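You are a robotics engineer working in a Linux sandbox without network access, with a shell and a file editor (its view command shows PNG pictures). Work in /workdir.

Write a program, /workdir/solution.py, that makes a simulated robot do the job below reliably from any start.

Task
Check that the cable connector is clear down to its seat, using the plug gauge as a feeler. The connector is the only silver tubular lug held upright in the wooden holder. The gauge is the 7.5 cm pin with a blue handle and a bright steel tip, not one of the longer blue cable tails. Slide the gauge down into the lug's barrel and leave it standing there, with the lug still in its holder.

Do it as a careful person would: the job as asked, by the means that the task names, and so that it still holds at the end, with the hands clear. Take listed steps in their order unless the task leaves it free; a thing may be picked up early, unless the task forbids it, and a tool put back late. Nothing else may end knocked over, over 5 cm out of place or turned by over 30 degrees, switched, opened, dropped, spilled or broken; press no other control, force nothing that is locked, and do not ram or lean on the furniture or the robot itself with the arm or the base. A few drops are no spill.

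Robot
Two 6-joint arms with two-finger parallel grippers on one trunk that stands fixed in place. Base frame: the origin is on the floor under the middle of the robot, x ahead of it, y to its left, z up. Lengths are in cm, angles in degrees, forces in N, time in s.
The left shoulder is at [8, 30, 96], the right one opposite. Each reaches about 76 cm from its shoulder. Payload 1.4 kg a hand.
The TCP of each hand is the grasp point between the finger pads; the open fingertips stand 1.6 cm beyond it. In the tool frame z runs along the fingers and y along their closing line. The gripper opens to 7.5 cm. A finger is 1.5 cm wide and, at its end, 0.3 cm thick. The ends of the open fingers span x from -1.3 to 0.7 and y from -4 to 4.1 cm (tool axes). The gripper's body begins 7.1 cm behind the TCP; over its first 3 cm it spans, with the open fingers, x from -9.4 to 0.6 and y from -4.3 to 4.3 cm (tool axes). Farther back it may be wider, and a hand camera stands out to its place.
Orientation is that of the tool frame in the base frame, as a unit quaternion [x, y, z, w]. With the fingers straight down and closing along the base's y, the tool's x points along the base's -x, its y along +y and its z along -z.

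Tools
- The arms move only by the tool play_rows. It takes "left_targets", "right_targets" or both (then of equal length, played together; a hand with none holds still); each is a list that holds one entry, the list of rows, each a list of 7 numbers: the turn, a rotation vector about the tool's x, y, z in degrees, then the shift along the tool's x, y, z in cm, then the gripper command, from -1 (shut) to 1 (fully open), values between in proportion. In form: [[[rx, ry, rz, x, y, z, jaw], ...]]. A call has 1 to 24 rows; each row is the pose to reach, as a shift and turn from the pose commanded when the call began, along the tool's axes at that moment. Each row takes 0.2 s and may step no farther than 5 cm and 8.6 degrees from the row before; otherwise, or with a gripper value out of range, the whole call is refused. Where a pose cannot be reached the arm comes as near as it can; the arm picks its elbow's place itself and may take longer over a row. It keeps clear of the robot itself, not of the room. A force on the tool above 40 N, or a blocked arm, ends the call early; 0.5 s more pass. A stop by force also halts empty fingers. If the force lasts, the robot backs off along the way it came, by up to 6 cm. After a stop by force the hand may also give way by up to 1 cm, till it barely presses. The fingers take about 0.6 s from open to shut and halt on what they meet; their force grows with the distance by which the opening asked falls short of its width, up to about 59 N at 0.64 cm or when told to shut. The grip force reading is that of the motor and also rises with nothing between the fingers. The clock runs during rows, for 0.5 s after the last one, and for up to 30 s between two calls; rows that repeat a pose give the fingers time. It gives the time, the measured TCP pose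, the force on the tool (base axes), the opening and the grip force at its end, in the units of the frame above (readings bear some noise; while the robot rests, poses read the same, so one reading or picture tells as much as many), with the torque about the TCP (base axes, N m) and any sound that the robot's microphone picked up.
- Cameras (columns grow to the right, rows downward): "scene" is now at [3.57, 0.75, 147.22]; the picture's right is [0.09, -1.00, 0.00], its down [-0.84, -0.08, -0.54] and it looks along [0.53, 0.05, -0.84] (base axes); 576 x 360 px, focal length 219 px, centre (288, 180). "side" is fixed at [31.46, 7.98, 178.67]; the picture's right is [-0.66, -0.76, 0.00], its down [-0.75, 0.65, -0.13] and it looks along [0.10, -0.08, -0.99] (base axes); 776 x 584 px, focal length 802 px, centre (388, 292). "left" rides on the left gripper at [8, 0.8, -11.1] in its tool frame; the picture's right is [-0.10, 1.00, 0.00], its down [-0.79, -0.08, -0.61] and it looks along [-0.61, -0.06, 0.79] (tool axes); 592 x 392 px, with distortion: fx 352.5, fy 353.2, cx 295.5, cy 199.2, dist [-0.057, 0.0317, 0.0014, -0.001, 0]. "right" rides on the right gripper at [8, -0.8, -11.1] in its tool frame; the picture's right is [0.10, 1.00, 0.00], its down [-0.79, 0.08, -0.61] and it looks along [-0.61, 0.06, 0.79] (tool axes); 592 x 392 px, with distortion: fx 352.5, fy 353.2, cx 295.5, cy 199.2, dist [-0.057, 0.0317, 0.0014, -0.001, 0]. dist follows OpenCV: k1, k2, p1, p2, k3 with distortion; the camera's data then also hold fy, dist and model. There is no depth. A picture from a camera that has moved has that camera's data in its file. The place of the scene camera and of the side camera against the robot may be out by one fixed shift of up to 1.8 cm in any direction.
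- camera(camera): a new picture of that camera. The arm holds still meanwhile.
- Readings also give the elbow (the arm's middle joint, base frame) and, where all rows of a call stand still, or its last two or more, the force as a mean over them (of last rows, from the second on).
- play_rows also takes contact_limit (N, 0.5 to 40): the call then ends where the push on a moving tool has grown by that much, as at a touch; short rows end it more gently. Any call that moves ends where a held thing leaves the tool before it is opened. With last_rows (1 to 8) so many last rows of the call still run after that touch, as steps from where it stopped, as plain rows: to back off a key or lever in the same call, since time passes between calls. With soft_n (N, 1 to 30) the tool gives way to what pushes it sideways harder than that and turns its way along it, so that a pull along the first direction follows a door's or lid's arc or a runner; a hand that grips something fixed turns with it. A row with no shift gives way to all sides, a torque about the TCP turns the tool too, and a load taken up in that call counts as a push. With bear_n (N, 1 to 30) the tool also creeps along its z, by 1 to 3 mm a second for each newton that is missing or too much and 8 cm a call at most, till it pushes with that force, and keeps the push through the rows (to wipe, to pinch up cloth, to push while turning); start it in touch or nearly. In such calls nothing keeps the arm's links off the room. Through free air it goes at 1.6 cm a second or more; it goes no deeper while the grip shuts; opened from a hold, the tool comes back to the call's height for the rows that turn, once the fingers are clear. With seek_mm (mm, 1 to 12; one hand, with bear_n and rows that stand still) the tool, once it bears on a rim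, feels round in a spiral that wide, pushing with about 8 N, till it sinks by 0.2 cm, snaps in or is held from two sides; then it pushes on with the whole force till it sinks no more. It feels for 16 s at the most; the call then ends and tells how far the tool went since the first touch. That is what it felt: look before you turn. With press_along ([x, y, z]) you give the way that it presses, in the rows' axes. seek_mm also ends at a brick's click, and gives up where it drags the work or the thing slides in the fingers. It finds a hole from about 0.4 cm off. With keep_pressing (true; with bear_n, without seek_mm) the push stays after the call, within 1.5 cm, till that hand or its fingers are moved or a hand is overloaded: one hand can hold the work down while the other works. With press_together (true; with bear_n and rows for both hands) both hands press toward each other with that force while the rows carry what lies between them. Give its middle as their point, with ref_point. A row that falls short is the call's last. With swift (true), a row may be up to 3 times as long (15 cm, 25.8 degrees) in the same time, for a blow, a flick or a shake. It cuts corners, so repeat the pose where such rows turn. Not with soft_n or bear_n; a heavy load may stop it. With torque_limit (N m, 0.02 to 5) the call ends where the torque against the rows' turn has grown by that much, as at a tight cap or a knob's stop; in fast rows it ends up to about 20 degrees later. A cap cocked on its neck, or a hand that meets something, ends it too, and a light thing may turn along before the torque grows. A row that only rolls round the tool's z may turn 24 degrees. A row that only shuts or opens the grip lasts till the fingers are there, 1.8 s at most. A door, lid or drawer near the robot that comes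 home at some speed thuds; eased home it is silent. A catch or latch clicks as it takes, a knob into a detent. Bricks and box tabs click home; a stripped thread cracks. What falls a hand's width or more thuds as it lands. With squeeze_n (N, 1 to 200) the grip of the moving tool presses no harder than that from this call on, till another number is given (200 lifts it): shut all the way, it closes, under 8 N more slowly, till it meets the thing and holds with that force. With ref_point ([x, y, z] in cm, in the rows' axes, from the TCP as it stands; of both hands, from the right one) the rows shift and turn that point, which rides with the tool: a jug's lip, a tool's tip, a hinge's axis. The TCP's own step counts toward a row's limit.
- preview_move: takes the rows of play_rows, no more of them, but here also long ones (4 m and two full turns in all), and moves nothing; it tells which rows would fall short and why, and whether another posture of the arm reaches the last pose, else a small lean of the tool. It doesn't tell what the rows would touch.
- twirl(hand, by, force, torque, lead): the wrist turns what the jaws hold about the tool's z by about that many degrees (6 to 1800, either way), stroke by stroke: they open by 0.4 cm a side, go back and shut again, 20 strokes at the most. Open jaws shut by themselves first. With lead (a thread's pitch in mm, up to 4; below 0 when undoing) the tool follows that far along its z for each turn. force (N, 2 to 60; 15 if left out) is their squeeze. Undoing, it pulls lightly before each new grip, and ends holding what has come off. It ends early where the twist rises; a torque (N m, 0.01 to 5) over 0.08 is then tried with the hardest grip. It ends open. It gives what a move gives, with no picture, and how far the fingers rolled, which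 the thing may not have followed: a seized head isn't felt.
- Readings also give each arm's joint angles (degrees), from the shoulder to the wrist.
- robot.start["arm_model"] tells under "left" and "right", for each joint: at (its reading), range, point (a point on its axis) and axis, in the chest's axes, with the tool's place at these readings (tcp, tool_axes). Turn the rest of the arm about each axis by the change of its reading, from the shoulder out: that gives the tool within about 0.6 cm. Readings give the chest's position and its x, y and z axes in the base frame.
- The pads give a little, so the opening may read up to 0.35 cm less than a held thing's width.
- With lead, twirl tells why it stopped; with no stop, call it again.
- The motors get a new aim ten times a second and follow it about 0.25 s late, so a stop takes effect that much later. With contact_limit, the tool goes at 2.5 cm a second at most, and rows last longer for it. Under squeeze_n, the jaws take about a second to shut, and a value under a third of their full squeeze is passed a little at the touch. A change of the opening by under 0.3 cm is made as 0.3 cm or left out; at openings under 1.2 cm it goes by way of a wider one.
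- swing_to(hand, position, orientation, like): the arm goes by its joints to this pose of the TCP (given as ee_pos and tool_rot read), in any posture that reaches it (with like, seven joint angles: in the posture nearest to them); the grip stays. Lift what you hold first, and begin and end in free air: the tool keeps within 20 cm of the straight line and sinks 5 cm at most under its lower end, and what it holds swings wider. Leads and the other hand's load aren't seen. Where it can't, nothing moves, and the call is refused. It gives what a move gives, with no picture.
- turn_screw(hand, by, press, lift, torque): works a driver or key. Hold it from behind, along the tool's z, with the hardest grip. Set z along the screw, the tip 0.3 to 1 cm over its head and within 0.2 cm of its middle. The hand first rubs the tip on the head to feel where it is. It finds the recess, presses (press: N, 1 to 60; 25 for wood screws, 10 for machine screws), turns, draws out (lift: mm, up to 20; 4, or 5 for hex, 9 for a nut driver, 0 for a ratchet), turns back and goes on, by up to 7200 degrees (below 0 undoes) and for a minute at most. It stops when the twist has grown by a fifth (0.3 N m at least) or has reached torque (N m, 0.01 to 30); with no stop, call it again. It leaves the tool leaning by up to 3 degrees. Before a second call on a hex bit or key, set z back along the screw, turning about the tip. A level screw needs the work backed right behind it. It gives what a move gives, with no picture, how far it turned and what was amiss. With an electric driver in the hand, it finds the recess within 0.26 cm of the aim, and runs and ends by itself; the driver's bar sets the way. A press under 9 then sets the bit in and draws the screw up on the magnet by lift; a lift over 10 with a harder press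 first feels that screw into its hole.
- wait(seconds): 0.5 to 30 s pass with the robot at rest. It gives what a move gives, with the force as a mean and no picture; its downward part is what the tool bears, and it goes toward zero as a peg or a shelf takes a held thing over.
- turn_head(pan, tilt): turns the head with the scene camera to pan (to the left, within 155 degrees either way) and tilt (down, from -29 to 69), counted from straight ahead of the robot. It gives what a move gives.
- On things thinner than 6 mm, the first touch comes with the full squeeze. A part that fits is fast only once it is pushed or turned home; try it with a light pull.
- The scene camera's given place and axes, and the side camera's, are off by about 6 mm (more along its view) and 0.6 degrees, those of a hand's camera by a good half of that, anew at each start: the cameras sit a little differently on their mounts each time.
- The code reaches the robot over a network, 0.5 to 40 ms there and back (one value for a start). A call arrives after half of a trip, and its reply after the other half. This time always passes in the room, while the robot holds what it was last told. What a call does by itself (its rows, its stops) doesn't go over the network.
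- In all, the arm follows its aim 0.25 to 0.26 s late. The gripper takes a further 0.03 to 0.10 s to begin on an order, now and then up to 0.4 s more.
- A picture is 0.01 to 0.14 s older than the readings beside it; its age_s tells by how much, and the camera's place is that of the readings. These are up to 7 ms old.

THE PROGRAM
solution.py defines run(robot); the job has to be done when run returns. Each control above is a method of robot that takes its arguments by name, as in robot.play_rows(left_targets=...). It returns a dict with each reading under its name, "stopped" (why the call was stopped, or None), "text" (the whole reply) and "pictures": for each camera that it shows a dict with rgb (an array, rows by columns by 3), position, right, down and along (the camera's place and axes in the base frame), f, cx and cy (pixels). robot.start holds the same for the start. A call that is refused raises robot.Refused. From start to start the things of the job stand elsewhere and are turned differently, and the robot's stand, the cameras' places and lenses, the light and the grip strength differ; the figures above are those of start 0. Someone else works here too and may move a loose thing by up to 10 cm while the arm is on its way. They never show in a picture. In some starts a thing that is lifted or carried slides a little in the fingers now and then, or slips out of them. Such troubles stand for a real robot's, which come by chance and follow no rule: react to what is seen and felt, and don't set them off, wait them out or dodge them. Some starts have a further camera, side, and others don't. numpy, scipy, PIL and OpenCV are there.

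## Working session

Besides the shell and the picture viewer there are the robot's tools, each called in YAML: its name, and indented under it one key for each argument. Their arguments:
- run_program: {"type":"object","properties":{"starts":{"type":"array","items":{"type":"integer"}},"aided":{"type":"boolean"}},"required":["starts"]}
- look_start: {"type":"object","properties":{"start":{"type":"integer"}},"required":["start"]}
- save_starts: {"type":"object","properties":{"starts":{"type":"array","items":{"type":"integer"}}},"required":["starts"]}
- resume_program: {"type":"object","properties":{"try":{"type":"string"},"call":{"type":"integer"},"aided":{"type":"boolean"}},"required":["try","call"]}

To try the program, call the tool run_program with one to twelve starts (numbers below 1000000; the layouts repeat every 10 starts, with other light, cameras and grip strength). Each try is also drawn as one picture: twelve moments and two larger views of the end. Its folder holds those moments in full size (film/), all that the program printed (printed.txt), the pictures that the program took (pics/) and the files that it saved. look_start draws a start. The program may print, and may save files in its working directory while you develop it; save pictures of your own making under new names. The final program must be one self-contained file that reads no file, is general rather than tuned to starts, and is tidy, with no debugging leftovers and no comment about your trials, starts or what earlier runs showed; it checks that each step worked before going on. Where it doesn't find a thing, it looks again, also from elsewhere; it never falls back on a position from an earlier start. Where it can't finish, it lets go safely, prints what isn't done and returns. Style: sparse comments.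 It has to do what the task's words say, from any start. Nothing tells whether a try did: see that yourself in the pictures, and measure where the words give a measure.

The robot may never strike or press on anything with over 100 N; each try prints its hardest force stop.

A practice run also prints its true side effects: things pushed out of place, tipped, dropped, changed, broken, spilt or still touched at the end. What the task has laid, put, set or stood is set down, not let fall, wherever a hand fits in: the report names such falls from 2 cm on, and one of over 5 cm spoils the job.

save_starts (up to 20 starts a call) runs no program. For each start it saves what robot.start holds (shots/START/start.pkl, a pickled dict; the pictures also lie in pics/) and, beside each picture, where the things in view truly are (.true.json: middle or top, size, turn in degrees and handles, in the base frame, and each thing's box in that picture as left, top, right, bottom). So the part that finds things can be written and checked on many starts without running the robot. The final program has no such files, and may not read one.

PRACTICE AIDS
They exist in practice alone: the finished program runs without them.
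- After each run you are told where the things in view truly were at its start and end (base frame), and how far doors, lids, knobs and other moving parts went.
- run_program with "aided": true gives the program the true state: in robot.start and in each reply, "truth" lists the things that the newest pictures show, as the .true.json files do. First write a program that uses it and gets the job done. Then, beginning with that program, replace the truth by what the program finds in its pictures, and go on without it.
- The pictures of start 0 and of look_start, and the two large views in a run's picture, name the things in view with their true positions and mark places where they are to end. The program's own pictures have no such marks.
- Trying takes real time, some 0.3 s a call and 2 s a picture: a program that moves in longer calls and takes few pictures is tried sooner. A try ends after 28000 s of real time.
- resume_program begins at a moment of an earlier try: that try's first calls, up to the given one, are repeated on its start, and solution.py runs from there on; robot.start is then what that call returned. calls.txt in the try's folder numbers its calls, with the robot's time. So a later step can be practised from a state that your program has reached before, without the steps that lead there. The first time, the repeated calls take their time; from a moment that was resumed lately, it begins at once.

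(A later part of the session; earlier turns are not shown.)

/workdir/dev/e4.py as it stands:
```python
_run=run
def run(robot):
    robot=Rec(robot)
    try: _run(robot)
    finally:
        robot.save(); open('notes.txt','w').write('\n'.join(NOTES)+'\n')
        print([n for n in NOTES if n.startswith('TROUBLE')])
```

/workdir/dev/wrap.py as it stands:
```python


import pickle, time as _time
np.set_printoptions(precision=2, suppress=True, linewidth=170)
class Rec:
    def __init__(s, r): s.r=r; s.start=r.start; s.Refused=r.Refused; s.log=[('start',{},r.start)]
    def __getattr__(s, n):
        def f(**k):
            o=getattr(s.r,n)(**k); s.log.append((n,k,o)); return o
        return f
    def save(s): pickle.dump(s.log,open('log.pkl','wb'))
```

```bash
cd /workdir; ls; wc -l src/*.py; cat dev/build.sh; cat src/a_geom.py
```

```text
data
dev
pics
runs
shots
solution.py
src
src_v7
start0
  230 src/a_geom.py
   75 src/b1_scene.py
  228 src/b2_fit.py
  236 src/c_motion.py
  123 src/d_plan.py
  324 src/e_job.py
 1216 total
cd /workdir
if [ "$1" = final ]; then cat src/*.py | grep -v '  #D$' | cat -s | python -c "
import sys,re
s=sys.stdin.read()
s=re.sub(r'\n+(?=(def |class |# -----))',r'\n\n\n',s)
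s=re.sub(r'(# -----[^\n]*)\n\n\n',r'\1\n\n',s)
open('solution.py','w').write(s)"
else cat src/*.py dev/wrap.py dev/e4.py > solution.py; fi
python -c "import ast;ast.parse(open('solution.py').read())"
from functools import cache

import cv2
import numpy as np
from scipy import ndimage
from scipy.sparse.csgraph import dijkstra
from scipy.spatial.transform import Rotation

HANDS = ("left", "right")
UP = np.array([0.0, 0.0, 1.0])
OPEN, EMPTY = 7.5, 0.25
SAFE, HEADROOM = 2.2, 5.2
CAMERA, CAMERA_SLANT = np.array([8.0, 0.0, -11.1]), 37.7
BENCH_GUESS = 84.0

# The holder's frame lies on the bench under its middle, x toward the lug.
HOLDER = np.array([12.0, 5.0, 3.0])
CORNERS = HOLDER * [(x, y, z) for x in (-0.5, 0.5) for y in (-0.5, 0.5) for z in (0, 1)]
FOOT_HEIGHT, FOOT_INSET = 0.8, 0.1
RIM = np.array([3.0, 0.0, 7.7])
BARREL_RADIUS, BORE_DEPTH, LUG_PLAY = 0.8, 3.0, 0.9
HANDLE_LENGTH, HANDLE_RADIUS, PIN_LENGTH, PIN_RADIUS = 3.9, 0.57, 3.6, 0.29
TIP = np.array([HANDLE_LENGTH / 2 + PIN_LENGTH, 0, 0])
GRIP_ON_GAUGE, GRIP_ON_TOOL = np.array([0.3, 0, 0]), np.array([0, 0, 1.1])
PICK_OPENING, RELEASE_OPENING = 3.0, 4.0
ATTEMPTS = 7
HOVER, LIFT = 3.0, 4.0 * UP
STAGING = (2.0, 5.0)
WOOD, BRIGHT, BLUE = np.eye(3)


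# ---------------------------------------------------------------- geometry

def unit(v):
    return v / np.linalg.norm(v, axis=-1, keepdims=True)


def wrap(degrees):
    return (degrees + 180) % 360 - 180


def heading(degrees):
    return np.array([np.cos(np.radians(degrees)), np.sin(np.radians(degrees)), 0.0])


def bearing(v):
    return np.degrees(np.arctan2(v[1], v[0]))


def turn(vector):
    return Rotation.from_rotvec(np.reshape(vector, (-1, 3)), degrees=True).as_matrix().reshape(np.shape(vector) + (3,))


def turn_of(matrix):
    return Rotation.from_matrix(matrix).as_rotvec(degrees=True)


def about(axis, degrees):
    return turn(np.multiply.outer(degrees, np.eye(3)["xyz".index(axis)]))


def pose(rotation=np.eye(3), position=(0, 0, 0)):
    rotation, position = np.asarray(rotation), np.asarray(position, float)
    T = np.zeros(np.broadcast_shapes(rotation.shape[:-2], position.shape[:-1]) + (4, 4))
    T[..., :3, :3], T[..., :3, 3], T[..., 3, 3] = rotation, position, 1
    return T


def place(T, points):
    return np.asarray(points) @ np.swapaxes(T[..., :3, :3], -1, -2) + (
        T[..., None, :3, 3] if T.ndim > 2 else T[:3, 3])


def shifted(T, by):
    return pose(position=by) @ T


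def straight(A, B, count):
    s = np.linspace(0, 1, count + 1)[1:, None]
    return pose(turn(s * turn_of(B[:3, :3] @ A[:3, :3].T)) @ A[:3, :3], (1 - s) * A[:3, 3] + s * B[:3, 3])


def grid(*values):
    return [a.ravel().astype(float) for a in np.meshgrid(*values, indexing="ij")]


def tool_axes(yaw, pitch):
    """Fingers swung from straight down toward the bearing yaw, the camera on the low side."""
    return about("z", yaw) @ about("y", -np.asarray(pitch, float)) @ np.diag([-1.0, 1.0, -1.0])


# ---------------------------------------------------------------- arm model

class Linkage:
    """Closed-form kinematics of one arm, and a cover of spheres for its links."""

    LEVEL = tool_axes(0, 90)
    UPPER_ARM = [(0, 0, z, 4.5) for z in (8, 14, 20, 26)]
    FOREARM = [(2, 0, 4, 5.5), (8, 0, 6, 4), (13, 0, 6, 3.6), (18, 0, 6, 3.6), (24.5, 1.5, 6, 4), (24.5, -1.5, 6, 4)]
    WRIST = [(3.5, 0, 3.5, 3.6), (7.4, 0, 7.5, 4.5)]
    HAND = [(-4.3, 0, z, 3.4) for z in (-11, -14.5, -18)] + [
        (x, y, -8.4, 1.7) for x in (-8.1, -4.3, -0.7) for y in (-3, 0, 3)] + [
        (0.5, 0.3, -13.4, 1), (3, 0.5, -13, 1), (5.5, 0.7, -12.6, 1), (8.7, 0.9, -12, 1.9)]
    FINGER = [(-0.1, 0.2, 1.0, 0.6), (-0.4, 0.3, -0.5, 1.0), (-0.9, 0.5, -2.6, 1.5),
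              (-0.9, 1.0, -5.3, 1.9), (-4.0, 1.0, -5.3, 2.0), (-7.8, 1.0, -6.3, 1.7)]

    def __init__(self, model, chest):
        keep = [0, 1, 3, 4, 5, 6]
        at, axes = np.array(model["at"])[keep], unit(np.array(model["axis"], float)[keep])
        points = np.array(model["point"])[keep] + chest
        T, senses = np.eye(4), []
        for i, angle in enumerate((0, 0, 90, 0, 90, 0)):
            rotation = turn(axes[i] * (angle - at[i]))
            senses.append(np.sign((T[:3, :3] @ axes[i]).sum()))
            step = pose(rotation, points[i] - rotation @ points[i])
            points[i] = place(T, points[i])
            T = T @ step
        centre = np.array([points[4, 0], points[0, 1], points[3, 2]])
        self.base = np.r_[points[0, :2], points[1, 2]]
        self.reach = points[1, 0] - points[0, 0]
        self.upper = points[2, 2] - points[1, 2]
        self.fore = (points[3] - points[2]) * [1, 0, 1]
        self.wrist = centre[0] - points[3, 0]
        self.tcp = place(T, np.array(model["tcp"]) + chest) - centre
        limits = (np.array(model["range"])[keep].T - [0, 0, 90, 0, 90, 0]) * senses
        self.low, self.high = limits.min(0), limits.max(0)

    def frames(self, q):
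        a = np.moveaxis(np.asarray(q, float), -1, 0)
        upper = pose(about("z", a[0]), self.base) @ pose(about("y", a[1]), (self.reach, 0, 0))
        fore = upper @ pose(about("y", a[2]), (0, 0, self.upper))
        wrist = fore @ pose(about("y", a[3]), self.fore)
        tool = wrist @ pose(about("z", a[4]) @ about("x", a[5]), (self.wrist, 0, 0)) @ pose(self.LEVEL, self.tcp)
        return upper, fore, wrist, tool

    def solve(self, T):
        """Joint angles for tool poses, and how far inside their ranges they are (below 0: unreachable)."""
        R = T[..., :3, :3] @ self.LEVEL.T
        w = T[..., :3, 3] - R @ self.tcp - self.base
        yaw = np.degrees(np.arctan2(w[..., 1], w[..., 0]))
        M = about("z", -yaw) @ R
        pitch = np.arctan2(-M[..., 2, 0], M[..., 0, 0])
        r = np.hypot(w[..., 0], w[..., 1]) - self.reach - self.wrist * np.cos(pitch)
        z = w[..., 2] + self.wrist * np.sin(pitch)
        fore = np.linalg.norm(self.fore)
        cosine = (r * r + z * z - self.upper ** 2 - fore ** 2) / (2 * self.upper * fore)
        bend = np.arccos(np.clip(cosine, -1, 1))
        shoulder = np.arctan2(r, z) - np.arctan2(fore * np.sin(bend), self.upper + fore * np.cos(bend))
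        elbow = bend - np.arctan2(self.fore[0], self.fore[2])
        q = wrap(np.degrees(np.stack([
            np.radians(yaw), shoulder, elbow, pitch - shoulder - elbow,
            np.arcsin(np.clip(M[..., 1, 0], -1, 1)), np.arctan2(-M[..., 1, 2], M[..., 1, 1])], -1)))
        margin = np.minimum(q - self.low, self.high - q).min(-1)
        return q, np.minimum(margin, (np.degrees(bend) - 12) / 2)

    def spheres(self, q, opening, extra=()):
        fingers = [(x, side * (y + opening / 2), z, r) for x, y, z, r in self.FINGER for side in (1, -1)]
        parts = [np.array(p, float) for p in (self.UPPER_ARM, self.FOREARM, self.WRIST,
                                              self.HAND + fingers + list(extra))]
        centres = [place(F, p[:, :3]) for F, p in zip(self.frames(q), parts)]
        return np.concatenate(centres, -2), np.concatenate([p[:, 3] for p in parts])


# ---------------------------------------------------------------- pictures

class View:
    def __init__(self, picture):
        rgb = picture["rgb"].astype(np.float32) + 4
        smooth = cv2.GaussianBlur(rgb, (0, 0), 0.8)
        red, green, blue = np.moveaxis(smooth / smooth.sum(-1, keepdims=True), -1, 0)
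        self.rgb = cv2.GaussianBlur(rgb, (0, 0), 0.6)
        self.light = smooth.mean(-1)
        self.warm, self.blue = red - green, blue - np.maximum(red, green)
        self.red, self.green = red + blue - 2 * green, green - (red + blue) / 2
        r, g, b = np.moveaxis(self.rgb, -1, 0)
        self.layers = np.stack([r - g, (r + g + b) / 4, np.clip(400 * (b - (r + g) / 2) / (r + g + b + 30), 0, 80)], -1)
        axes = np.column_stack([picture["right"], picture["down"], picture["along"]])
        self.pose = pose(Rotation.from_matrix(axes).as_matrix(), picture["position"])
        self.focal = np.array([picture["f"], picture.get("fy", picture["f"])])
        self.centre = np.array([picture["cx"], picture["cy"]])
        self.dist = np.array(picture.get("dist", np.zeros(5)), float)
        self.size = np.array(self.rgb.shape[1::-1])

    def bend(self, n):
        k1, k2, p1, p2, k3 = self.dist
        x, y = n[..., 0], n[..., 1]
        r = np.minimum(x * x + y * y, 1.5)
        return n * (r * (k1 + r * (k2 + r * k3)))[..., None] + np.stack(
            [2 * p1 * x * y + p2 * (r + 2 * x * x), p1 * (r + 2 * y * y) + 2 * p2 * x * y], -1)

    def project(self, points, camera=None):
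        camera = self.pose if camera is None else camera
        local = (np.asarray(points) - camera[:3, 3]) @ camera[:3, :3]
        n = local[..., :2] / np.maximum(local[..., 2:], 0.5)
        return (n + self.bend(n)) * self.focal + self.centre

    def rays(self, pixels):
        n = bent = (np.asarray(pixels, float) - self.centre) / self.focal
        for _ in range(5):
            n = bent - self.bend(n)
        return unit(np.concatenate([n, np.ones_like(n[..., :1])], -1)) @ self.pose[:3, :3].T

    def on_level(self, pixels, z):
        rays = self.rays(pixels)
        return self.pose[:3, 3] + rays * (z - self.pose[2, 3]) / np.minimum(rays[..., 2:], -0.02)

    def shows(self, pixels, border=0):
        return np.all((pixels >= border) & (pixels <= self.size - 1 - border), -1)


def sample(image, pixels):
    flat = np.asarray(pixels, np.float32).reshape(-1, 2)[:, ::-1].T
    layers = [ndimage.map_coordinates(layer, flat, order=1, mode="nearest")
              for layer in np.moveaxis(np.atleast_3d(image), -1, 0)]
    return np.stack(layers, -1).reshape(np.shape(pixels)[:-1] + image.shape[2:])


def blobs(mask, least):
    labels, _ = ndimage.label(mask, np.ones((3, 3)))
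    found = [np.column_stack(index[::-1]) for index in ndimage.value_indices(labels, ignore_value=0).values()]
    return sorted((b for b in found if len(b) >= least), key=len, reverse=True)


def footprint(points):
    """Middle, bearing, length and width of the rectangle with the same moments."""
    spread, axes = np.linalg.eigh(np.cov(points[:, :2].T))
    return points.mean(0), bearing(axes[:, 1]), *np.sqrt(12 * np.abs(spread[::-1]))

NOTES=[]  #D
def note(*a): NOTES.append(' '.join(str(round(float(x),2)) if isinstance(x,(float,np.floating)) else str(x) for x in a))  #D
```

```bash
cd /workdir; cat src/b1_scene.py src/b2_fit.py
```

```text
def within_reach(point):
    return 25 < point[0] < 85 and abs(point[1]) < 60


def spot_holder(view, bench):
    found = []
    for level in (0.015, 0.035):
        for blob in blobs(ndimage.binary_opening(view.warm > level), 80):
            points = view.on_level(blob, bench + 1.8)
            middle, yaw, length, width = footprint(points)
            misfit = abs(length - 13.2) / 2.5 + abs(width - 7) / 2.5
            if within_reach(middle) and misfit < 1.6 and np.median(sample(view.warm, blob)) < 0.2:
                (_, _), (a, b), angle = cv2.minAreaRect(points[:, :2].astype(np.float32))
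                found.append((misfit, pose(about("z", angle + 90 * (a < b)), (*middle[:2], bench))))
    return min(found, key=lambda f: f[0])[1] if found else None


def spot_handles(view, bench):
    """Blue things on the bench that may be the gauge's handle, the likeliest first."""
    found = []
    for blob in blobs(view.blue > 0.09, 8):
        strength = sample(view.blue, blob)
        core = blob[strength > max(0.09, 0.5 * strength.max())]
        if len(core) < 6 or strength.max() < 0.12:
            continue
        middle, _, length, width = footprint(view.on_level(core, bench + 0.6))
        if within_reach(middle) and 1.5 < length < 7.5 and width < 2.5:
            found.append((abs(length - HANDLE_LENGTH), middle))
    return [middle for _, middle in sorted(found, key=lambda f: f[0])]


class BenchMap:
    """The bare part of the bench top, and the bearing of its depth direction."""

    def __init__(self, view, bench):
        x, y = np.meshgrid(np.arange(25, 90, 0.5), np.arange(-60, 60, 0.5), indexing="ij")
        self.cells = np.stack([x, y, np.full_like(x, bench)], -1)
        pixels = view.project(self.cells)
        top = (np.abs(sample(view.green, pixels) - 0.044) < 0.036) & (sample(view.warm, pixels) < 0)
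        top &= view.shows(pixels)
        if top.sum() < 2000:
            raise Trouble("the bench top is not in view")
        light = sample(view.light, pixels)
        top &= np.abs(np.log(light / np.median(light[top]))) < 0.45
        for speck in blobs(~top, 1):
            top[speck[:, 1], speck[:, 0]] = len(speck) < 25
        self.bare = ndimage.binary_opening(top, iterations=2)
        edge = x[self.bare.argmax(0), 0][60:180]
        self.yaw = -np.degrees(np.arctan(np.median(edge[60:] - edge[:60]) / 30))

    def spots(self, room_needed, vacated, holder):
        """Places with that much bare bench around them, and how much they have."""
        on_bench = np.cumsum(self.bare, 0) > 0
        bare = self.bare | (on_bench & (np.linalg.norm((self.cells - vacated)[..., :2], axis=-1) < 5))
        bare &= np.any(np.abs(place(np.linalg.inv(holder), self.cells)) > HOLDER / 2 + 1, axis=-1)
        room = ndimage.distance_transform_edt(np.pad(bare, 1))[1:-1, 1:-1] / 2
        keep = np.zeros_like(bare)
        keep[::3, ::6] = True
        keep &= room > room_needed
        return self.cells[keep], room[keep]


def spot_crimper(view, bench, yaw):
    """The crimper's frame lies under the red handle of its valve."""
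    body = np.zeros(view.warm.shape, np.float32)
    for blob in blobs(ndimage.binary_opening(view.warm > 0.11), 30):
        middle = view.on_level(blob.mean(0), bench + 9)
        body[blob[:, 1], blob[:, 0]] = middle[0] < 105 and abs(middle[1]) < 50
    score = np.where(cv2.blur(body, (41, 41)) > 0.12, view.red, 0)
    if score.max() < 0.25:
        return None
    handle = max(blobs(score > 0.7 * score.max(), 1), key=lambda b: sample(score, b).sum())
    return pose(about("z", yaw), (*view.on_level(handle.mean(0), bench + 9.4)[:2], bench))


def peak(values):
    """Where along the last axis the values are largest, to a fraction of a step, and how large."""
    k = values[..., 1:-1].argmax(-1)[..., None] + 1
    a, b, c = (np.take_along_axis(values, k + i, -1)[..., 0] for i in (-1, 0, 1))
    return k[..., 0] + np.clip((c - a) / np.maximum(4 * b - 2 * a - 2 * c, 1e-6), -0.5, 0.5), b


def robust_fit(misfit, weight, spread, scale):
    """Least squares that shrugs off outliers; the unknowns are expected within spread of zero."""
    x = np.zeros(len(spread))
    stiffness = 1 / np.square(spread)
    for _ in range(4):
        r = misfit(x)
        J = np.column_stack([(misfit(x + 0.01 * e) - r) / 0.01 for e in np.eye(len(x))])
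        w = weight / (1 + (r / scale) ** 2) ** 2 / scale ** 2
        x = x - np.linalg.solve(J.T @ (w[:, None] * J) + np.diag(stiffness), J.T @ (w * r) + stiffness * x)
    return x


class Outline:
    """Points on lines of a model, and where a picture shows these lines to be."""

    def __init__(self, view, camera, points, along, outward):
        self.view, self.camera, self.points = view, camera, points
        self.found = view.project(points, camera)
        normals = unit(view.project(points + 0.1 * along, camera) - self.found) @ [[0, 1], [-1, 0]]
        self.scale = (normals * (view.project(points + 0.1 * outward, camera) - self.found)).sum(1) / 0.1
        self.normals = normals * np.sign(self.scale)[:, None]
        self.weight = 1.0 * view.shows(self.found, 3)

    def across(self, image, steps):
        return sample(image, self.found[:, None] + steps[:, None] * self.normals[:, None])

    def seek_edges(self, colour, reach):
        """Each point goes to where the colour falls off most steeply."""
        steps = np.arange(-reach - 1.5, reach + 1.6, 0.5)
        profile = (self.across(self.view.layers, steps) * np.reshape(colour, (-1, 1, 3))).sum(-1)
        at, drop = peak(profile[:, :-4] - profile[:, 4:])
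        self.found += self.normals * (at / 2 - reach - 0.5)[:, None]
        self.weight *= np.clip(drop / max(np.median(drop), 5), 0, 1) ** 2
        return self

    def seek_rod(self, radius):
        """The points go together to the middle between two long edges, whatever the colours there."""
        count = len(self.points)
        profile = np.log(self.across(self.view.rgb, np.arange(-16.75, 16.76, 0.25)) + 15)
        change = ndimage.uniform_filter1d(profile[:, 6:] - profile[:, :-6], 5, axis=0)
        strength = np.sqrt(np.linalg.norm(change, axis=-1))
        first, last = grid(np.arange(-2.5, 2.6, 0.25), np.arange(-7, 7.1, 0.25))
        offsets = np.linspace(first, last, count, axis=1)
        half = radius * np.abs(self.scale)
        left, right, *beside = (sample(strength, np.stack(np.broadcast_arrays(4 * (offsets + d + 16), np.arange(count)), -1))
                                for d in (-half, half, -half - 2, half + 2))
        score = (left + right + np.minimum(left, right) - 0.6 * sum(beside)).mean(1)
        self.found += self.normals * offsets[score.argmax(), :, None]
        return self

    def misfit(self, motion):
        return ((self.view.project(place(motion, self.points), self.camera) - self.found) * self.normals).sum(1)


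def motion_of(x):
    return pose(turn(x[:3]), x[3:])


def holder_edges(view, camera, reach):
    half, middle = HOLDER / 2, HOLDER[2] / 2 * UP
    eye, rows = camera[:3, 3] - middle, []
    for i in range(3):
        j, k = [axis for axis in range(3) if axis != i]
        for a, b in ((1, 1), (1, -1), (-1, 1), (-1, -1)):
            faces = int(a * eye[j] > half[j]) + int(b * eye[k] > half[k])
            if faces == 1 or (faces == 2 and i != 2):
                for s in np.arange(0.3 - half[i], half[i] - 0.25, 0.3):
                    p = np.zeros(3)
                    p[[i, j, k]] = s, a * half[j], b * half[k]
                    if p[2] + half[2] < FOOT_HEIGHT:
                        p[:2] = np.clip(p[:2], FOOT_INSET - half[:2], half[:2] - FOOT_INSET)
                    rows.append((p + middle, np.eye(3)[i], *((p, WOOD) if faces == 1 else (-UP, BRIGHT))))
    *lines, colours = map(np.array, zip(*rows))
    return Outline(view, camera, *lines).seek_edges(colours, reach)


def refine_on_holder(view, camera):
    first = camera
    for reach in (12, 9, 6, 4, 3, 2, 2):
        edges = holder_edges(view, camera, reach)
        step = motion_of(robust_fit(lambda x: edges.misfit(motion_of(x)), edges.weight / 4,
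                                    (2, 2, 2, 1, 1, 1), max(reach / 3, 0.6)))
        camera = np.linalg.inv(step) @ camera
    plausible = np.linalg.norm(turn_of(camera[:3, :3] @ first[:3, :3].T)) < 14
    return camera, np.mean(edges.weight * (np.abs(edges.misfit(step)) < 1)) * plausible


def matches(view, likeness, outline, middle, search, rim):
    """Where the middle of a shape may be, so that it is filled and a rim around it is not; the best first."""
    hull = cv2.convexHull(np.float32(outline))[:, 0]
    inside = cv2.fillConvexPoly(np.zeros((301, 301), np.float32), np.int32(np.round(hull - middle) + 150), 1)
    around = cv2.dilate(inside, np.ones((2 * rim + 1,) * 2)) - inside
    score = cv2.filter2D(np.clip(likeness, 0, 1), -1, inside / max(inside.sum(), 1) - around / max(around.sum(), 1),
                         borderType=cv2.BORDER_CONSTANT)
    pixels = np.stack(np.meshgrid(*map(np.arange, view.size)), -1)
    tops = (score == ndimage.maximum_filter(score, 25)) & (score > 0.25)
    tops &= np.linalg.norm(pixels - middle, axis=-1) < search
    return pixels[tops][np.argsort(-score[tops])[:3]]


def fit_holder(view, holder, search=130):
    """The camera's pose in the holder's frame, from the block's edges; None if it is not seen."""
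    guess = np.linalg.inv(holder) @ view.pose
    middle = view.project(CORNERS.mean(0), guess)
    fits = []
    for pixel in matches(view, view.warm / 0.04, view.project(CORNERS, guess), middle, search, 10):
        seen, expected = view.rays([pixel, middle]) @ holder[:3, :3]
        camera = pose(turn(np.degrees(np.cross(seen, expected))) @ guess[:3, :3], guess[:3, 3])
        fits.append(refine_on_holder(view, camera))
    camera, support = max(fits, key=lambda f: f[1], default=(None, 0))
    note('    holder support',round(support,2))  #D
    return camera if support > 0.4 else None


def ring(radius, count=16):
    return radius * np.array([heading(a) for a in np.arange(count) * 360 / count])


def find_mouth(view, camera, rim):
    """The pixel of a dark bore in a bright ring near the point rim, and its contrast."""
    offsets = np.column_stack(grid(np.arange(-11, 11.1, 0.25), np.arange(-7, 7.1, 0.25)))
    wall, bore = (np.log(sample(view.light, view.project(rim + ring(r), camera) + offsets[:, None]))
                  for r in (0.66, 0.25))
    contrast = wall.mean(1) - 0.5 * wall.std(1) - bore.mean(1)
    return view.project(rim, camera) + offsets[contrast.argmax()], contrast.max()


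def handle_edges(view, camera, reach):
    """The camera is given in the gauge's frame: x toward the tip, the origin in the middle of the handle."""
    eye, axis, half = camera[:3, 3], np.eye(3)[0], HANDLE_LENGTH / 2
    side = unit(np.cross(axis, eye))
    rows = [(s * axis + way * HANDLE_RADIUS * side, axis, way * side)
            for s in np.arange(0.3 - half, half - 0.25, 0.17) for way in (1, -1)]
    for way in (1, -1):
        bulge = np.cross(side, axis) * (-1 if way * eye[0] > half else 1)
        for a in np.radians((-50, -43, -36, 36, 43, 50)):
            rows.append((way * half * axis + HANDLE_RADIUS * (np.sin(a) * side + np.cos(a) * bulge),
                         np.cos(a) * side - np.sin(a) * bulge, way * axis))
    return Outline(view, camera, *map(np.array, zip(*rows))).seek_edges(BLUE, reach)


def pin_middle(view, camera, length):
    axis = np.eye(3)[0]
    points = np.outer(HANDLE_LENGTH / 2 + np.arange(0.4, length - 0.2, 0.1), axis)
    return Outline(view, camera, points, axis, unit(np.cross(axis, camera[:3, 3]))).seek_rod(PIN_RADIUS)


def fit_gauge(sights, gauge, reaches=(12, 9, 6, 4, 3, 3), tilt=4.0, pin=0.0):
    """The gauge's frame that suits all sights (view, camera pose), and how much of the handle each one shows.

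    The blue bleeds outward, and the handle's six sides make its width vary: each sight has a slack for that."""
    for reach in reaches:
        local = [(view, np.linalg.inv(gauge) @ camera) for view, camera in sights]
        handles = [handle_edges(*sight, reach) for sight in local]
        pins = [pin_middle(*sight, pin) for sight in local if pin > 1.5]
        on_side = np.abs(handles[0].points[:, 0]) < HANDLE_LENGTH / 2 - 0.01

        def misfit(x):
            motion = motion_of(x[:6])
            return np.concatenate([h.misfit(motion) + 0.6 + slack * on_side for h, slack in zip(handles, x[6:])]
                                  + [p.misfit(motion) for p in pins])

        weight = np.concatenate([h.weight for h in handles] + [2 * p.weight for p in pins])
        x = robust_fit(misfit, weight, [1e-3, tilt, 4] + [1] * (3 + len(sights)), max(reach / 2.5, 1))
        gauge = gauge @ motion_of(x[:6])
    agreeing = weight * (np.abs(misfit(x)) < 1.5)
    return gauge, agreeing[:len(sights) * len(on_side)].reshape(len(sights), -1).mean(1)


def stripe(view, gauge, way):
    """How strongly a thin rod that runs on from one end of the handle stands out from the bench."""
    s, c = np.meshgrid(HANDLE_LENGTH / 2 + np.arange(0.7, 2.5, 0.1), np.arange(-1.3, 1.31, 0.1), indexing="ij")
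    colours = np.log(sample(view.rgb, view.project(place(gauge, np.stack([way * s, c, 0 * s], -1)))))
    sides = [np.abs(colours[:, 9:-9] - flank).mean(-1) for flank in (colours[:, :-18], colours[:, 18:])]
    return np.median(np.minimum(*sides).max(1))


def find_gauge(view, bench, near, within):
    """The frame of the gauge that lies on the bench: a short blue handle with a pin at one end only."""
    found = []
    for blob in blobs(view.blue > 0.09, 60):
        strength = sample(view.blue, blob)
        core = blob[strength > 0.5 * np.percentile(strength, 80)]
        middle, yaw, length, width = footprint(view.on_level(core, bench + HANDLE_RADIUS))
        if np.linalg.norm((middle - near)[:2]) > within or not 2.5 < length < 9:
            continue
        gauge, (support,) = fit_gauge([(view, view.pose)], pose(about("z", yaw), middle), tilt=0.01)
        ends = [stripe(view, gauge, way) for way in (1, -1)]
        ranges = [np.linalg.norm(p - view.pose[:3, 3]) for p in (gauge[:3, 3], middle)]
        note('    blob',middle,round(length,2),round(width,2),np.array(ends),round(support,2),np.array(ranges),gauge[:3,3])  #D
        if support > 0.6 and 0.77 < ranges[0] / ranges[1] < 1.25 and max(ends) > max(0.12, 1.5 * min(ends)):
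            found.append((support, gauge @ pose(about("z", 180 * np.argmax(ends)))))
    return max(found, key=lambda f: f[0])[1] if found else None


def triangulate(sights, pixels, near):
    A, b = 1e-4 * np.eye(3), 1e-4 * near
    for (view, camera), pixel in zip(sights, pixels):
        ray = camera[:3, :3] @ view.pose[:3, :3].T @ view.rays(pixel)
        across = np.eye(3) - np.outer(ray, ray)
        A, b = A + across, b + across @ camera[:3, 3]
    return np.linalg.solve(A, b)


def track_gauge(sights, guess, search=50):
    """The frame of a gauge that is expected near guess and may be partly hidden; None if it is not seen."""
    ends = np.concatenate([ring(HANDLE_RADIUS) + s * HANDLE_LENGTH * UP for s in (-0.5, 0.5)])
    outline, middle, pixels = place(guess, ends[:, ::-1]), guess[:3, 3], []
    for view, camera in sights:
        found = matches(view, view.blue / 0.12, view.project(outline, camera), view.project(middle, camera), search, 5)
        if not len(found):
            return None
        pixels.append(found[0])
    gauge, support = fit_gauge(sights, pose(guess[:3, :3], triangulate(sights, pixels, middle)))
    note('    track',support)  #D
    if support.min() < 0.3:
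        return None
    bare = place(gauge, TIP)[2] - RIM[2] + PIN_LENGTH - 0.3
    return fit_gauge(sights, gauge, (3, 3), pin=min(bare, PIN_LENGTH))[0]
```

```bash
cd /workdir; cat src/c_motion.py src/d_plan.py
```

```text
# ---------------------------------------------------------------- motion

class Trouble(Exception):
    """A step did not work out; it may be tried again."""


class Room:
    """What the arms have to keep clear of."""

    CRIMPER = [((-1, -9.5, 0), (18, 28.5, 2.6)), ((3, -8.5, 0), (18, 27, 13)), ((-1, -1, 0), (3, 1, 11.3))]
    LEVER = ((16.6, -7, 14.5), (-8.2, -7, 26.9), 1.6)

    def __init__(self):
        self.bench = BENCH_GUESS
        self.holder = self.crimper = None

    def clearance(self, centres, radii, with_lug):
        boxes = [(pose(), (-20, -45, 0), (15, 45, 88))]
        rods = [((0, 0, 0), (0, 0, 160), 5)]
        if self.crimper is not None:
            boxes += [(self.crimper, low, high) for low, high in self.CRIMPER]
            rods.append((*place(self.crimper, self.LEVER[:2]), self.LEVER[2]))
        if self.holder is not None:
            boxes.append((self.holder, HOLDER * [-0.5, -0.5, 0], HOLDER * [0.5, 0.5, 1]))
        if self.holder is not None and with_lug:
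            rods.append((*place(self.holder, [RIM - 5 * UP, RIM - 0.6 * UP]), 0.9))
        gaps = []
        for T, low, high in boxes:
            local = place(np.linalg.inv(T), centres)
            gaps.append(np.linalg.norm(local - np.clip(local, low, high), axis=-1))
        for a, b, radius in rods:
            along, offset = np.subtract(b, a), centres - a
            s = np.clip(offset @ along / (along @ along), 0, 1)
            gaps.append(np.linalg.norm(offset - s[..., None] * along, axis=-1) - radius)
        return (np.min(gaps, 0) - radii).min(-1)


def sphere_gap(a, b):
    gaps = np.linalg.norm(a[0][..., :, None, :] - b[0][..., None, :, :], axis=-1)
    return (gaps - a[1][:, None] - b[1]).min((-1, -2))


class Arm:
    def __init__(self, robot, name, readings, room):
        self.robot, self.name, self.readings, self.room = robot, name, readings, room
        self.linkage = Linkage(readings["arm_model"][name], np.array(readings["chest position"]))
        self.aim, self.aim_known = self.pose, True
        self.opening = OPEN
        self.grasp = None  # the tool in the frame of the gauge, while it is held
        self.other = None
        self.rng = np.random.default_rng(0)

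    @property
    def pose(self):
        rotation = Rotation.from_quat(self.readings[self.name + "_tool_rot"]).as_matrix()
        return pose(rotation, self.readings[self.name + "_ee_pos"])

    @property
    def width(self):
        return self.readings[self.name + "_grip_width"]

    @property
    def holding(self):
        return self.grasp is not None and 0.75 < self.width < 1.4

    def spheres(self, T, opening=None, loaded=True):
        load = []
        if loaded and self.grasp is not None:
            load = [(*place(np.linalg.inv(self.grasp), (s, 0, 0)), 0.7) for s in (-1.4, 2, 3.5, 5)]
        return self.linkage.spheres(self.linkage.solve(T)[0], self.opening if opening is None else opening, load)

    def rate(self, T, opening=None, headroom=0.0, alone=False, at_lug=False):
        """Joint margin and clearance of tool poses; the fingers are to stay headroom over the bench."""
        centres, radii = self.spheres(T, opening, not at_lug)
        n, tips = len(Linkage.UPPER_ARM), radii < 1.6
        over = centres[..., 2] - radii - self.room.bench
        gaps = [self.room.clearance(centres, radii, not at_lug), over[..., ~tips].min(-1),
                sphere_gap((centres[..., :n, :], radii[:n]), (centres[..., 12:, :], radii[12:]))]
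        if headroom:
            gaps.append(over.min(-1) - headroom + SAFE)
        if not alone:
            gaps.append(sphere_gap((centres, radii), self.other.spheres(self.other.pose)))
        return self.linkage.solve(T)[1], np.min(gaps, 0)

    def order(self, control, aim, **arguments):
        try:
            reply = control(**arguments)
        except self.robot.Refused as refusal:
            raise Trouble(f"a move of the {self.name} arm was refused: {refusal}") from refusal
        self.readings.update(reply)
        self.aim = aim
        if reply["stopped"]:
            self.aim, self.aim_known = self.pose, False
            raise Trouble(f"the {self.name} arm was stopped: {reply['stopped']}")

    def play(self, poses):
        for start in range(0, len(poses), 24):
            part = poses[start:start + 24]
            steps = np.linalg.inv(self.aim) @ part
            jaw = np.full((len(part), 1), 2 * self.opening / OPEN - 1)
            rows = np.hstack([turn_of(steps[:, :3, :3]), steps[:, :3, 3], jaw])
            laden = self.width > EMPTY
            self.order(self.robot.play_rows, part[-1], **{self.name + "_targets": [rows.tolist()]})
            if self.grasp is not None and laden and self.width <= EMPTY:
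                raise Trouble("the gauge has left the fingers")

    @staticmethod
    def rows_between(A, B, pace):
        distance = np.linalg.norm(B[:3, 3] - A[:3, 3])
        angle = np.linalg.norm(turn_of(B[:3, :3] @ A[:3, :3].T))
        return straight(A, B, int(max(distance / pace, angle / min(7.5, 3 * pace)) + 1))

    def line(self, T, pace=1.0):
        self.play(self.rows_between(self.aim, T, pace))

    def grip(self, opening):
        self.opening = opening
        self.play(np.array([self.aim] * 3))

    def draw_back(self, by):
        self.line(pose(self.aim[:3, :3], self.pose[:3, 3] + by))

    def settle(self, goal, within, tries, focus=(0, 0, 0)):
        """Moves the aim by what the measured pose lacks at the tool's point focus: the joints sag and stick."""
        for _ in range(tries):
            now = self.pose
            off, twist = place(goal, focus) - place(now, focus), turn_of(goal[:3, :3] @ now[:3, :3].T)
            off[2] -= np.clip(off[2], -0.35, 0.35)
            twist *= np.linalg.norm(twist) > 1.3
            if np.linalg.norm(off) < within and not twist.any():
                return
            if np.linalg.norm(self.aim[:3, 3] - now[:3, 3]) > 2.5:
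                raise Trouble(f"the {self.name} hand is held up")
            pivot = place(self.aim, focus)
            self.line(pose(turn(twist), pivot + off) @ shifted(self.aim, -pivot))
            note('      settle',place(self.pose,focus)-place(goal,focus),turn_of(goal[:3,:3]@self.pose[:3,:3].T))  #D

    def sink(self, onto, farthest, focus=(0, 0, 0)):
        """Lowers the point focus along the plumb line through onto, till it stalls; tells whether it did."""
        heights = [self.pose[2, 3]]
        while heights[0] - heights[-1] < farthest:
            lead = heights[-1] - self.aim[2, 3]
            if len(heights) > 3 and (lead > 1.8 or (lead > 0.85 and heights[-4] - heights[-1] < 0.3)):
                self.line(shifted(self.aim, 0.5 * UP))
                return True
            drift = np.clip(0.6 * (onto - place(self.pose, focus)), -0.15, 0.15)
            free = len(heights) < 3 or heights[-3] - heights[-1] > 0.15 or lead < 0.3
            self.line(shifted(self.aim, (*drift[:2] * free, -0.33)))
            heights.append(self.pose[2, 3])
            note('      sink',place(self.pose,focus)-onto,self.aim[:3,3]-self.pose[:3,3],self.readings[self.name+'_force'])  #D
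        return False

    def waypoints(self, ends):
        """Poses to go by: backed off from the ends, and scattered about the way between them."""
        backed = [shifted(T, d * np.array(way)) for T in ends for d in (3, 7)
                  for way in (UP, -T[:3, 2], (-1, 0, 0), UP - T[:3, 2], UP - (1, 0, 0))]
        s, spread = self.rng.uniform(0, 1, (2, 400, 1))
        qa, qb = self.linkage.solve(ends)[0]
        joints = (1 - s) * qa + s * qb + self.rng.normal(size=(400, 6)) * spread * [12, 14, 14, 18, 18, 22]
        by_joints = self.linkage.frames(joints)[3]
        offsets = spread * self.rng.normal((-4, 0, 5), (6, 5, 5), (400, 3))
        by_shift = pose(by_joints[:, :3, :3], (1 - s) * ends[0, :3, 3] + s * ends[1, :3, 3] + offsets)
        return np.concatenate([backed, self.rng.permutation(np.concatenate([by_joints, by_shift]))])

    def route(self, goal, widening):
        """Straight moves through free air; from a tight start or goal the clearance has to grow by widening."""
        ends = np.array([self.aim, goal])
        margins, gaps = self.rate(ends, headroom=HEADROOM)

        def spare(poses):
            margin, gap = self.rate(poses, headroom=HEADROOM)
            away = np.linalg.norm(poses[:, None, :3, 3] - ends[:, :3, 3], axis=-1)
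            return np.minimum(margin - np.minimum(1.5, (margins + widening * away).min(1)) + 0.5,
                              gap - np.minimum(SAFE, (gaps + widening * away).min(1)) + 0.3)

        @cache
        def free(i, j):
            path = self.rows_between(nodes[i], nodes[j], 1.2)
            joints = np.vstack([q[i], self.linkage.solve(path)[0]])
            return spare(path).min() > 0 and np.abs(np.diff(joints, axis=0)).max() < 15

        nodes = self.waypoints(ends)
        nodes = np.concatenate([ends, nodes[spare(nodes) > 0.6][:160]])
        q, p = self.linkage.solve(nodes)[0], nodes[:, :3, 3]
        length = np.linalg.norm(p[:, None] - p, axis=-1) + np.abs(q[:, None] - q).max(-1) / 4
        cost = length * (1 + length / 15) + 2
        if self.grasp is not None:
            stray = np.maximum(p[:, 2] - p[:2, 2].max(), 0) + np.maximum(p[:2, 0].min() - p[:, 0], 0)
            cost += stray[:, None] + stray
        for _ in range(400):
            total, before = dijkstra(cost, indices=0, return_predecessors=True)
            if np.isinf(total[1]):
                break
            chain = [1]
            while chain[0] != 0:
                chain.insert(0, before[chain[0]])
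            blocked = [(i, j) for i, j in zip(chain, chain[1:]) if not free(i, j)]
            for i, j in blocked:
                cost[i, j] = cost[j, i] = 0
            if not blocked:
                short = [0]
                while short[-1] != 1:
                    short.append(next(j for j in chain[::-1] if free(short[-1], j)))
                return list(nodes[short])
        note('    no route',self.name,widening,margins,gaps)  #D
        return None

    def travel(self, goal, opening=None):
        wanted = self.opening if opening is None else opening
        self.opening = max(self.opening, wanted)
        chain = next(filter(None, (self.route(goal, widening) for widening in (0.35, 0.2, 0.12, 0.03))), None)
        self.opening = wanted
        if not chain:
            raise Trouble(f"there is no free way for the {self.name} arm")
        pace = 3.0 if self.grasp is None else 2.0
        self.play(np.concatenate([self.rows_between(a, b, pace) for a, b in zip(chain, chain[1:])]))

    def park_pose(self):
        side = 1 if self.name == "left" else -1
        return pose(tool_axes(20 * side, 35), (30, 40 * side, self.room.bench + 18))

    def park(self):
        """Rows count from the last aim, which a stop leaves unknown; here in free air it is set anew."""
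        goal = self.park_pose()
        if self.grasp is None and np.linalg.norm(self.aim - goal) > 0.5:
            self.travel(goal)
        if self.grasp is None and not self.aim_known:
            self.aim_known = True
            self.order(self.robot.swing_to, goal, hand=self.name, position=goal[:3, 3].tolist(),
                       orientation=Rotation.from_matrix(goal[:3, :3]).as_quat().tolist(),
                       like=list(self.readings[self.name + "_joint angles"]))

    def look(self):
        return View(self.robot.camera(camera=self.name)["pictures"][self.name])


# ---------------------------------------------------------------- planning

def comfort(margin, gap):
    """One figure for how well a pose suits an arm; below 1 it is tight."""
    return np.minimum(np.minimum(margin / 3, gap / 1.8), 3)


def looking_at(target, azimuth, dip, distance, off_axis):
    """Tool poses from which the hand camera sees target along the given bearing and dip."""
    R = tool_axes(azimuth, 90 - CAMERA_SLANT + off_axis - dip)
    sight = (about("z", azimuth) @ about("y", dip))[..., 0]
    return pose(R, target - sight * distance[..., None] - R @ CAMERA)


def framing(tools, points):
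    """By how many degrees the points keep inside the hand camera's picture and clear of the open fingers."""
    local = place(np.linalg.inv(tools @ pose(about("y", -CAMERA_SLANT), CAMERA)), points)
    down, aside = np.degrees(np.arctan2([local[..., 0], np.abs(local[..., 1])], local[..., 2]))
    return np.min([29 - down, down + 19, 39 - aside, np.maximum(down - 9, 14.5 - aside)], axis=(0, -1))


def plan_looks(arm, points, dip_wanted):
    """Up to two poses, with their merit, from which the hand camera shows the points."""
    target = points.mean(0)
    outward = bearing(target - arm.linkage.base)
    azimuth, dip, distance, off_axis = grid(outward + np.arange(-45, 46, 15), (28, 36, 45, 55), (25, 28, 32), (13, 17))
    tools = looking_at(target, azimuth, dip, distance, off_axis)
    ease = comfort(*arm.rate(tools, OPEN, headroom=7, alone=True))
    merit = (1.5 * np.minimum(ease, 2.2) + np.minimum(framing(tools, points), 5) / 3
             - np.abs(dip - dip_wanted) / 12 - distance / 8 - np.abs(azimuth - outward) / 60)
    looks = []
    while len(looks) < 2 and np.any(ease > 1):
        k = np.argmax(merit - 100 * (ease <= 1))
        looks.append((merit[k], tools[k]))
        ease[np.abs(azimuth - azimuth[k]) < 25] = 0
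    return looks


def grasps(flips, pitches, rolls):
    """Tool poses in the gauge's frame, and how awkward they are."""
    flip, pitch, roll = grid(flips, pitches, rolls)
    R = about("x", roll) @ tool_axes(180 - flip, pitch)
    return pose(R, GRIP_ON_GAUGE - R @ GRIP_ON_TOOL), np.abs(roll) / 8 + np.abs(pitch - pitches[0]) / 14


# For the insertion the tip points to the camera's side and a little ahead: a nearly level hand then holds it upright.
FINAL_GRASPS = grasps([0], (-16, -13, -19), (0, -4, 4, -8, 8))
ANY_GRASPS = grasps((0, 180), (10, -20, -10, 0, 20, 30, 40, 48), (0, -5, 5, -10, 10, -15, 15))


def at_bench(arm, tools):
    """Comfort of tool poses that take or leave the gauge, with the way down to them."""
    poses = np.array([shifted(tools, height * UP) for height in (0, HOVER + 1)])
    return comfort(*arm.rate(poses, PICK_OPENING, alone=True)).min(0)


def best_grasp(arm, gauge, options):
    tools, awkward = options
    ease = at_bench(arm, gauge @ tools)
    k = np.argmax(np.where(ease < 1, ease - 10, ease - awkward))
    return tools[k], ease[k]


def plan_set_down(arm, inserter, spots, rooms):
    """A pose for the lying gauge, with the arm's grasp there, from which the inserter can take it well."""
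    index, yaw = grid(np.arange(len(spots)), np.arange(0, 360, 15))
    index, axes = index.astype(int), about("z", yaw)
    gauges = pose(axes, spots[index] + HANDLE_RADIUS * UP - axes[..., 0] * PIN_LENGTH / 2)
    tools, awkward = (a[[0, 3, 4]] for a in FINAL_GRASPS)
    reachable = inserter.linkage.solve(gauges[:, None] @ tools)[1].max(1) > 3
    gauges, index = gauges[reachable], index[reachable]
    if not len(gauges):
        return None
    rolls = np.array([0, -10, 10, -20, 20])
    leaving = pose(about("x", rolls)) @ arm.grasp
    taking = (at_bench(inserter, gauges[:, None] @ tools) - awkward / 3).max(1)
    giving = at_bench(arm, gauges[:, None] @ leaving) - np.abs(rolls) / 30
    ease = np.minimum(taking, giving.max(1))
    way = np.linalg.norm(spots[index] - arm.pose[:3, 3], axis=-1)
    k = np.argmax(ease + taking / 3 + np.minimum(rooms[index], 8) / 3 - way / 40 - 10 * (ease <= 0.7))
    note('   set down',gauges[k,:3,3],bearing(gauges[k,:3,0]),taking[k],giving[k],rooms[index[k]],len(gauges))  #D
    return (gauges[k], leaving[giving[k].argmax()]) if ease[k] > 0.7 else None


def upright(rim, facing, height, short=0.0):
    """The gauge's frame with its tip height over the rim, or short of that; the hand points along facing."""
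    R = about("z", facing + 180) @ about("y", 90)
    return pose(R, rim + np.multiply.outer(height + TIP[0], UP) + np.asarray(short)[..., None] * R[..., 2])


def plan_insertion(arm, grasp):
    """Merit, the best bearing for the hand at the lug, and two poses from which the other hand watches."""
    holder, watcher = arm.room.holder, arm.other
    rim = place(holder, RIM)
    facings = np.arange(-130, 131, 10.0)
    tools = upright(rim, facings[:, None], *np.transpose([STAGING, (1.2, 0), (-BORE_DEPTH, 0)])) @ grasp
    ease = comfort(*arm.rate(tools, 2.0, alone=True, at_lug=True)).min(1)
    azimuth, dip, distance, off_axis = grid(np.arange(-120, 121, 10), (20, 26, 32), (26, 29, 32), (1, 4))
    posts = looking_at(rim, azimuth, dip, distance, off_axis)
    margin, gap = watcher.rate(posts, OPEN, headroom=HEADROOM, alone=True)
    framed = framing(posts, place(holder, [*CORNERS, RIM + 9 * UP]))
    usable = (comfort(margin, gap) > 1) & (framed > 0)
    azimuth, dip, distance, posts, margin, gap, framed = (
        a[usable] for a in (azimuth, dip, distance, posts, margin, gap, framed))
    centres, radii = watcher.spheres(posts, OPEN)
    apart = np.abs(azimuth[:, None] - azimuth)
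    best = (-np.inf, None, None)
    for k in np.flatnonzero((ease > 0.7) & usable.any()):
        between = sphere_gap((centres[:, None], radii), arm.spheres(tools[k], RELEASE_OPENING)).min(1)
        fit = comfort(margin, np.minimum(gap, between))
        hidden = np.abs(wrap(azimuth - facings[k])) < 70
        merit = (np.minimum(fit, 2.2) + np.minimum(framed, 6) / 4 - (distance - 26) / 12 - np.abs(dip - 26) / 25
                 - 20 * ((fit < 1) | hidden))
        pairs = (merit[:, None] + merit) / 2 + np.minimum(apart, 70) / 30 - 10 * (apart < 35)
        i, j = np.unravel_index(pairs.argmax(), pairs.shape)
        score = 3 * ease[k] + pairs[i, j]
        if pairs[i, j] > 0 and score > best[0]:
            best = (score, facings[k], posts[[i, j]])
            said=(facings[k],ease[k],azimuth[[i,j]],dip[[i,j]],distance[[i,j]],fit[[i,j]],framed[[i,j]])  #D
    note('   insertion',arm.name,best[0],*(said if best[1] is not None else ()))  #D
    return best
```

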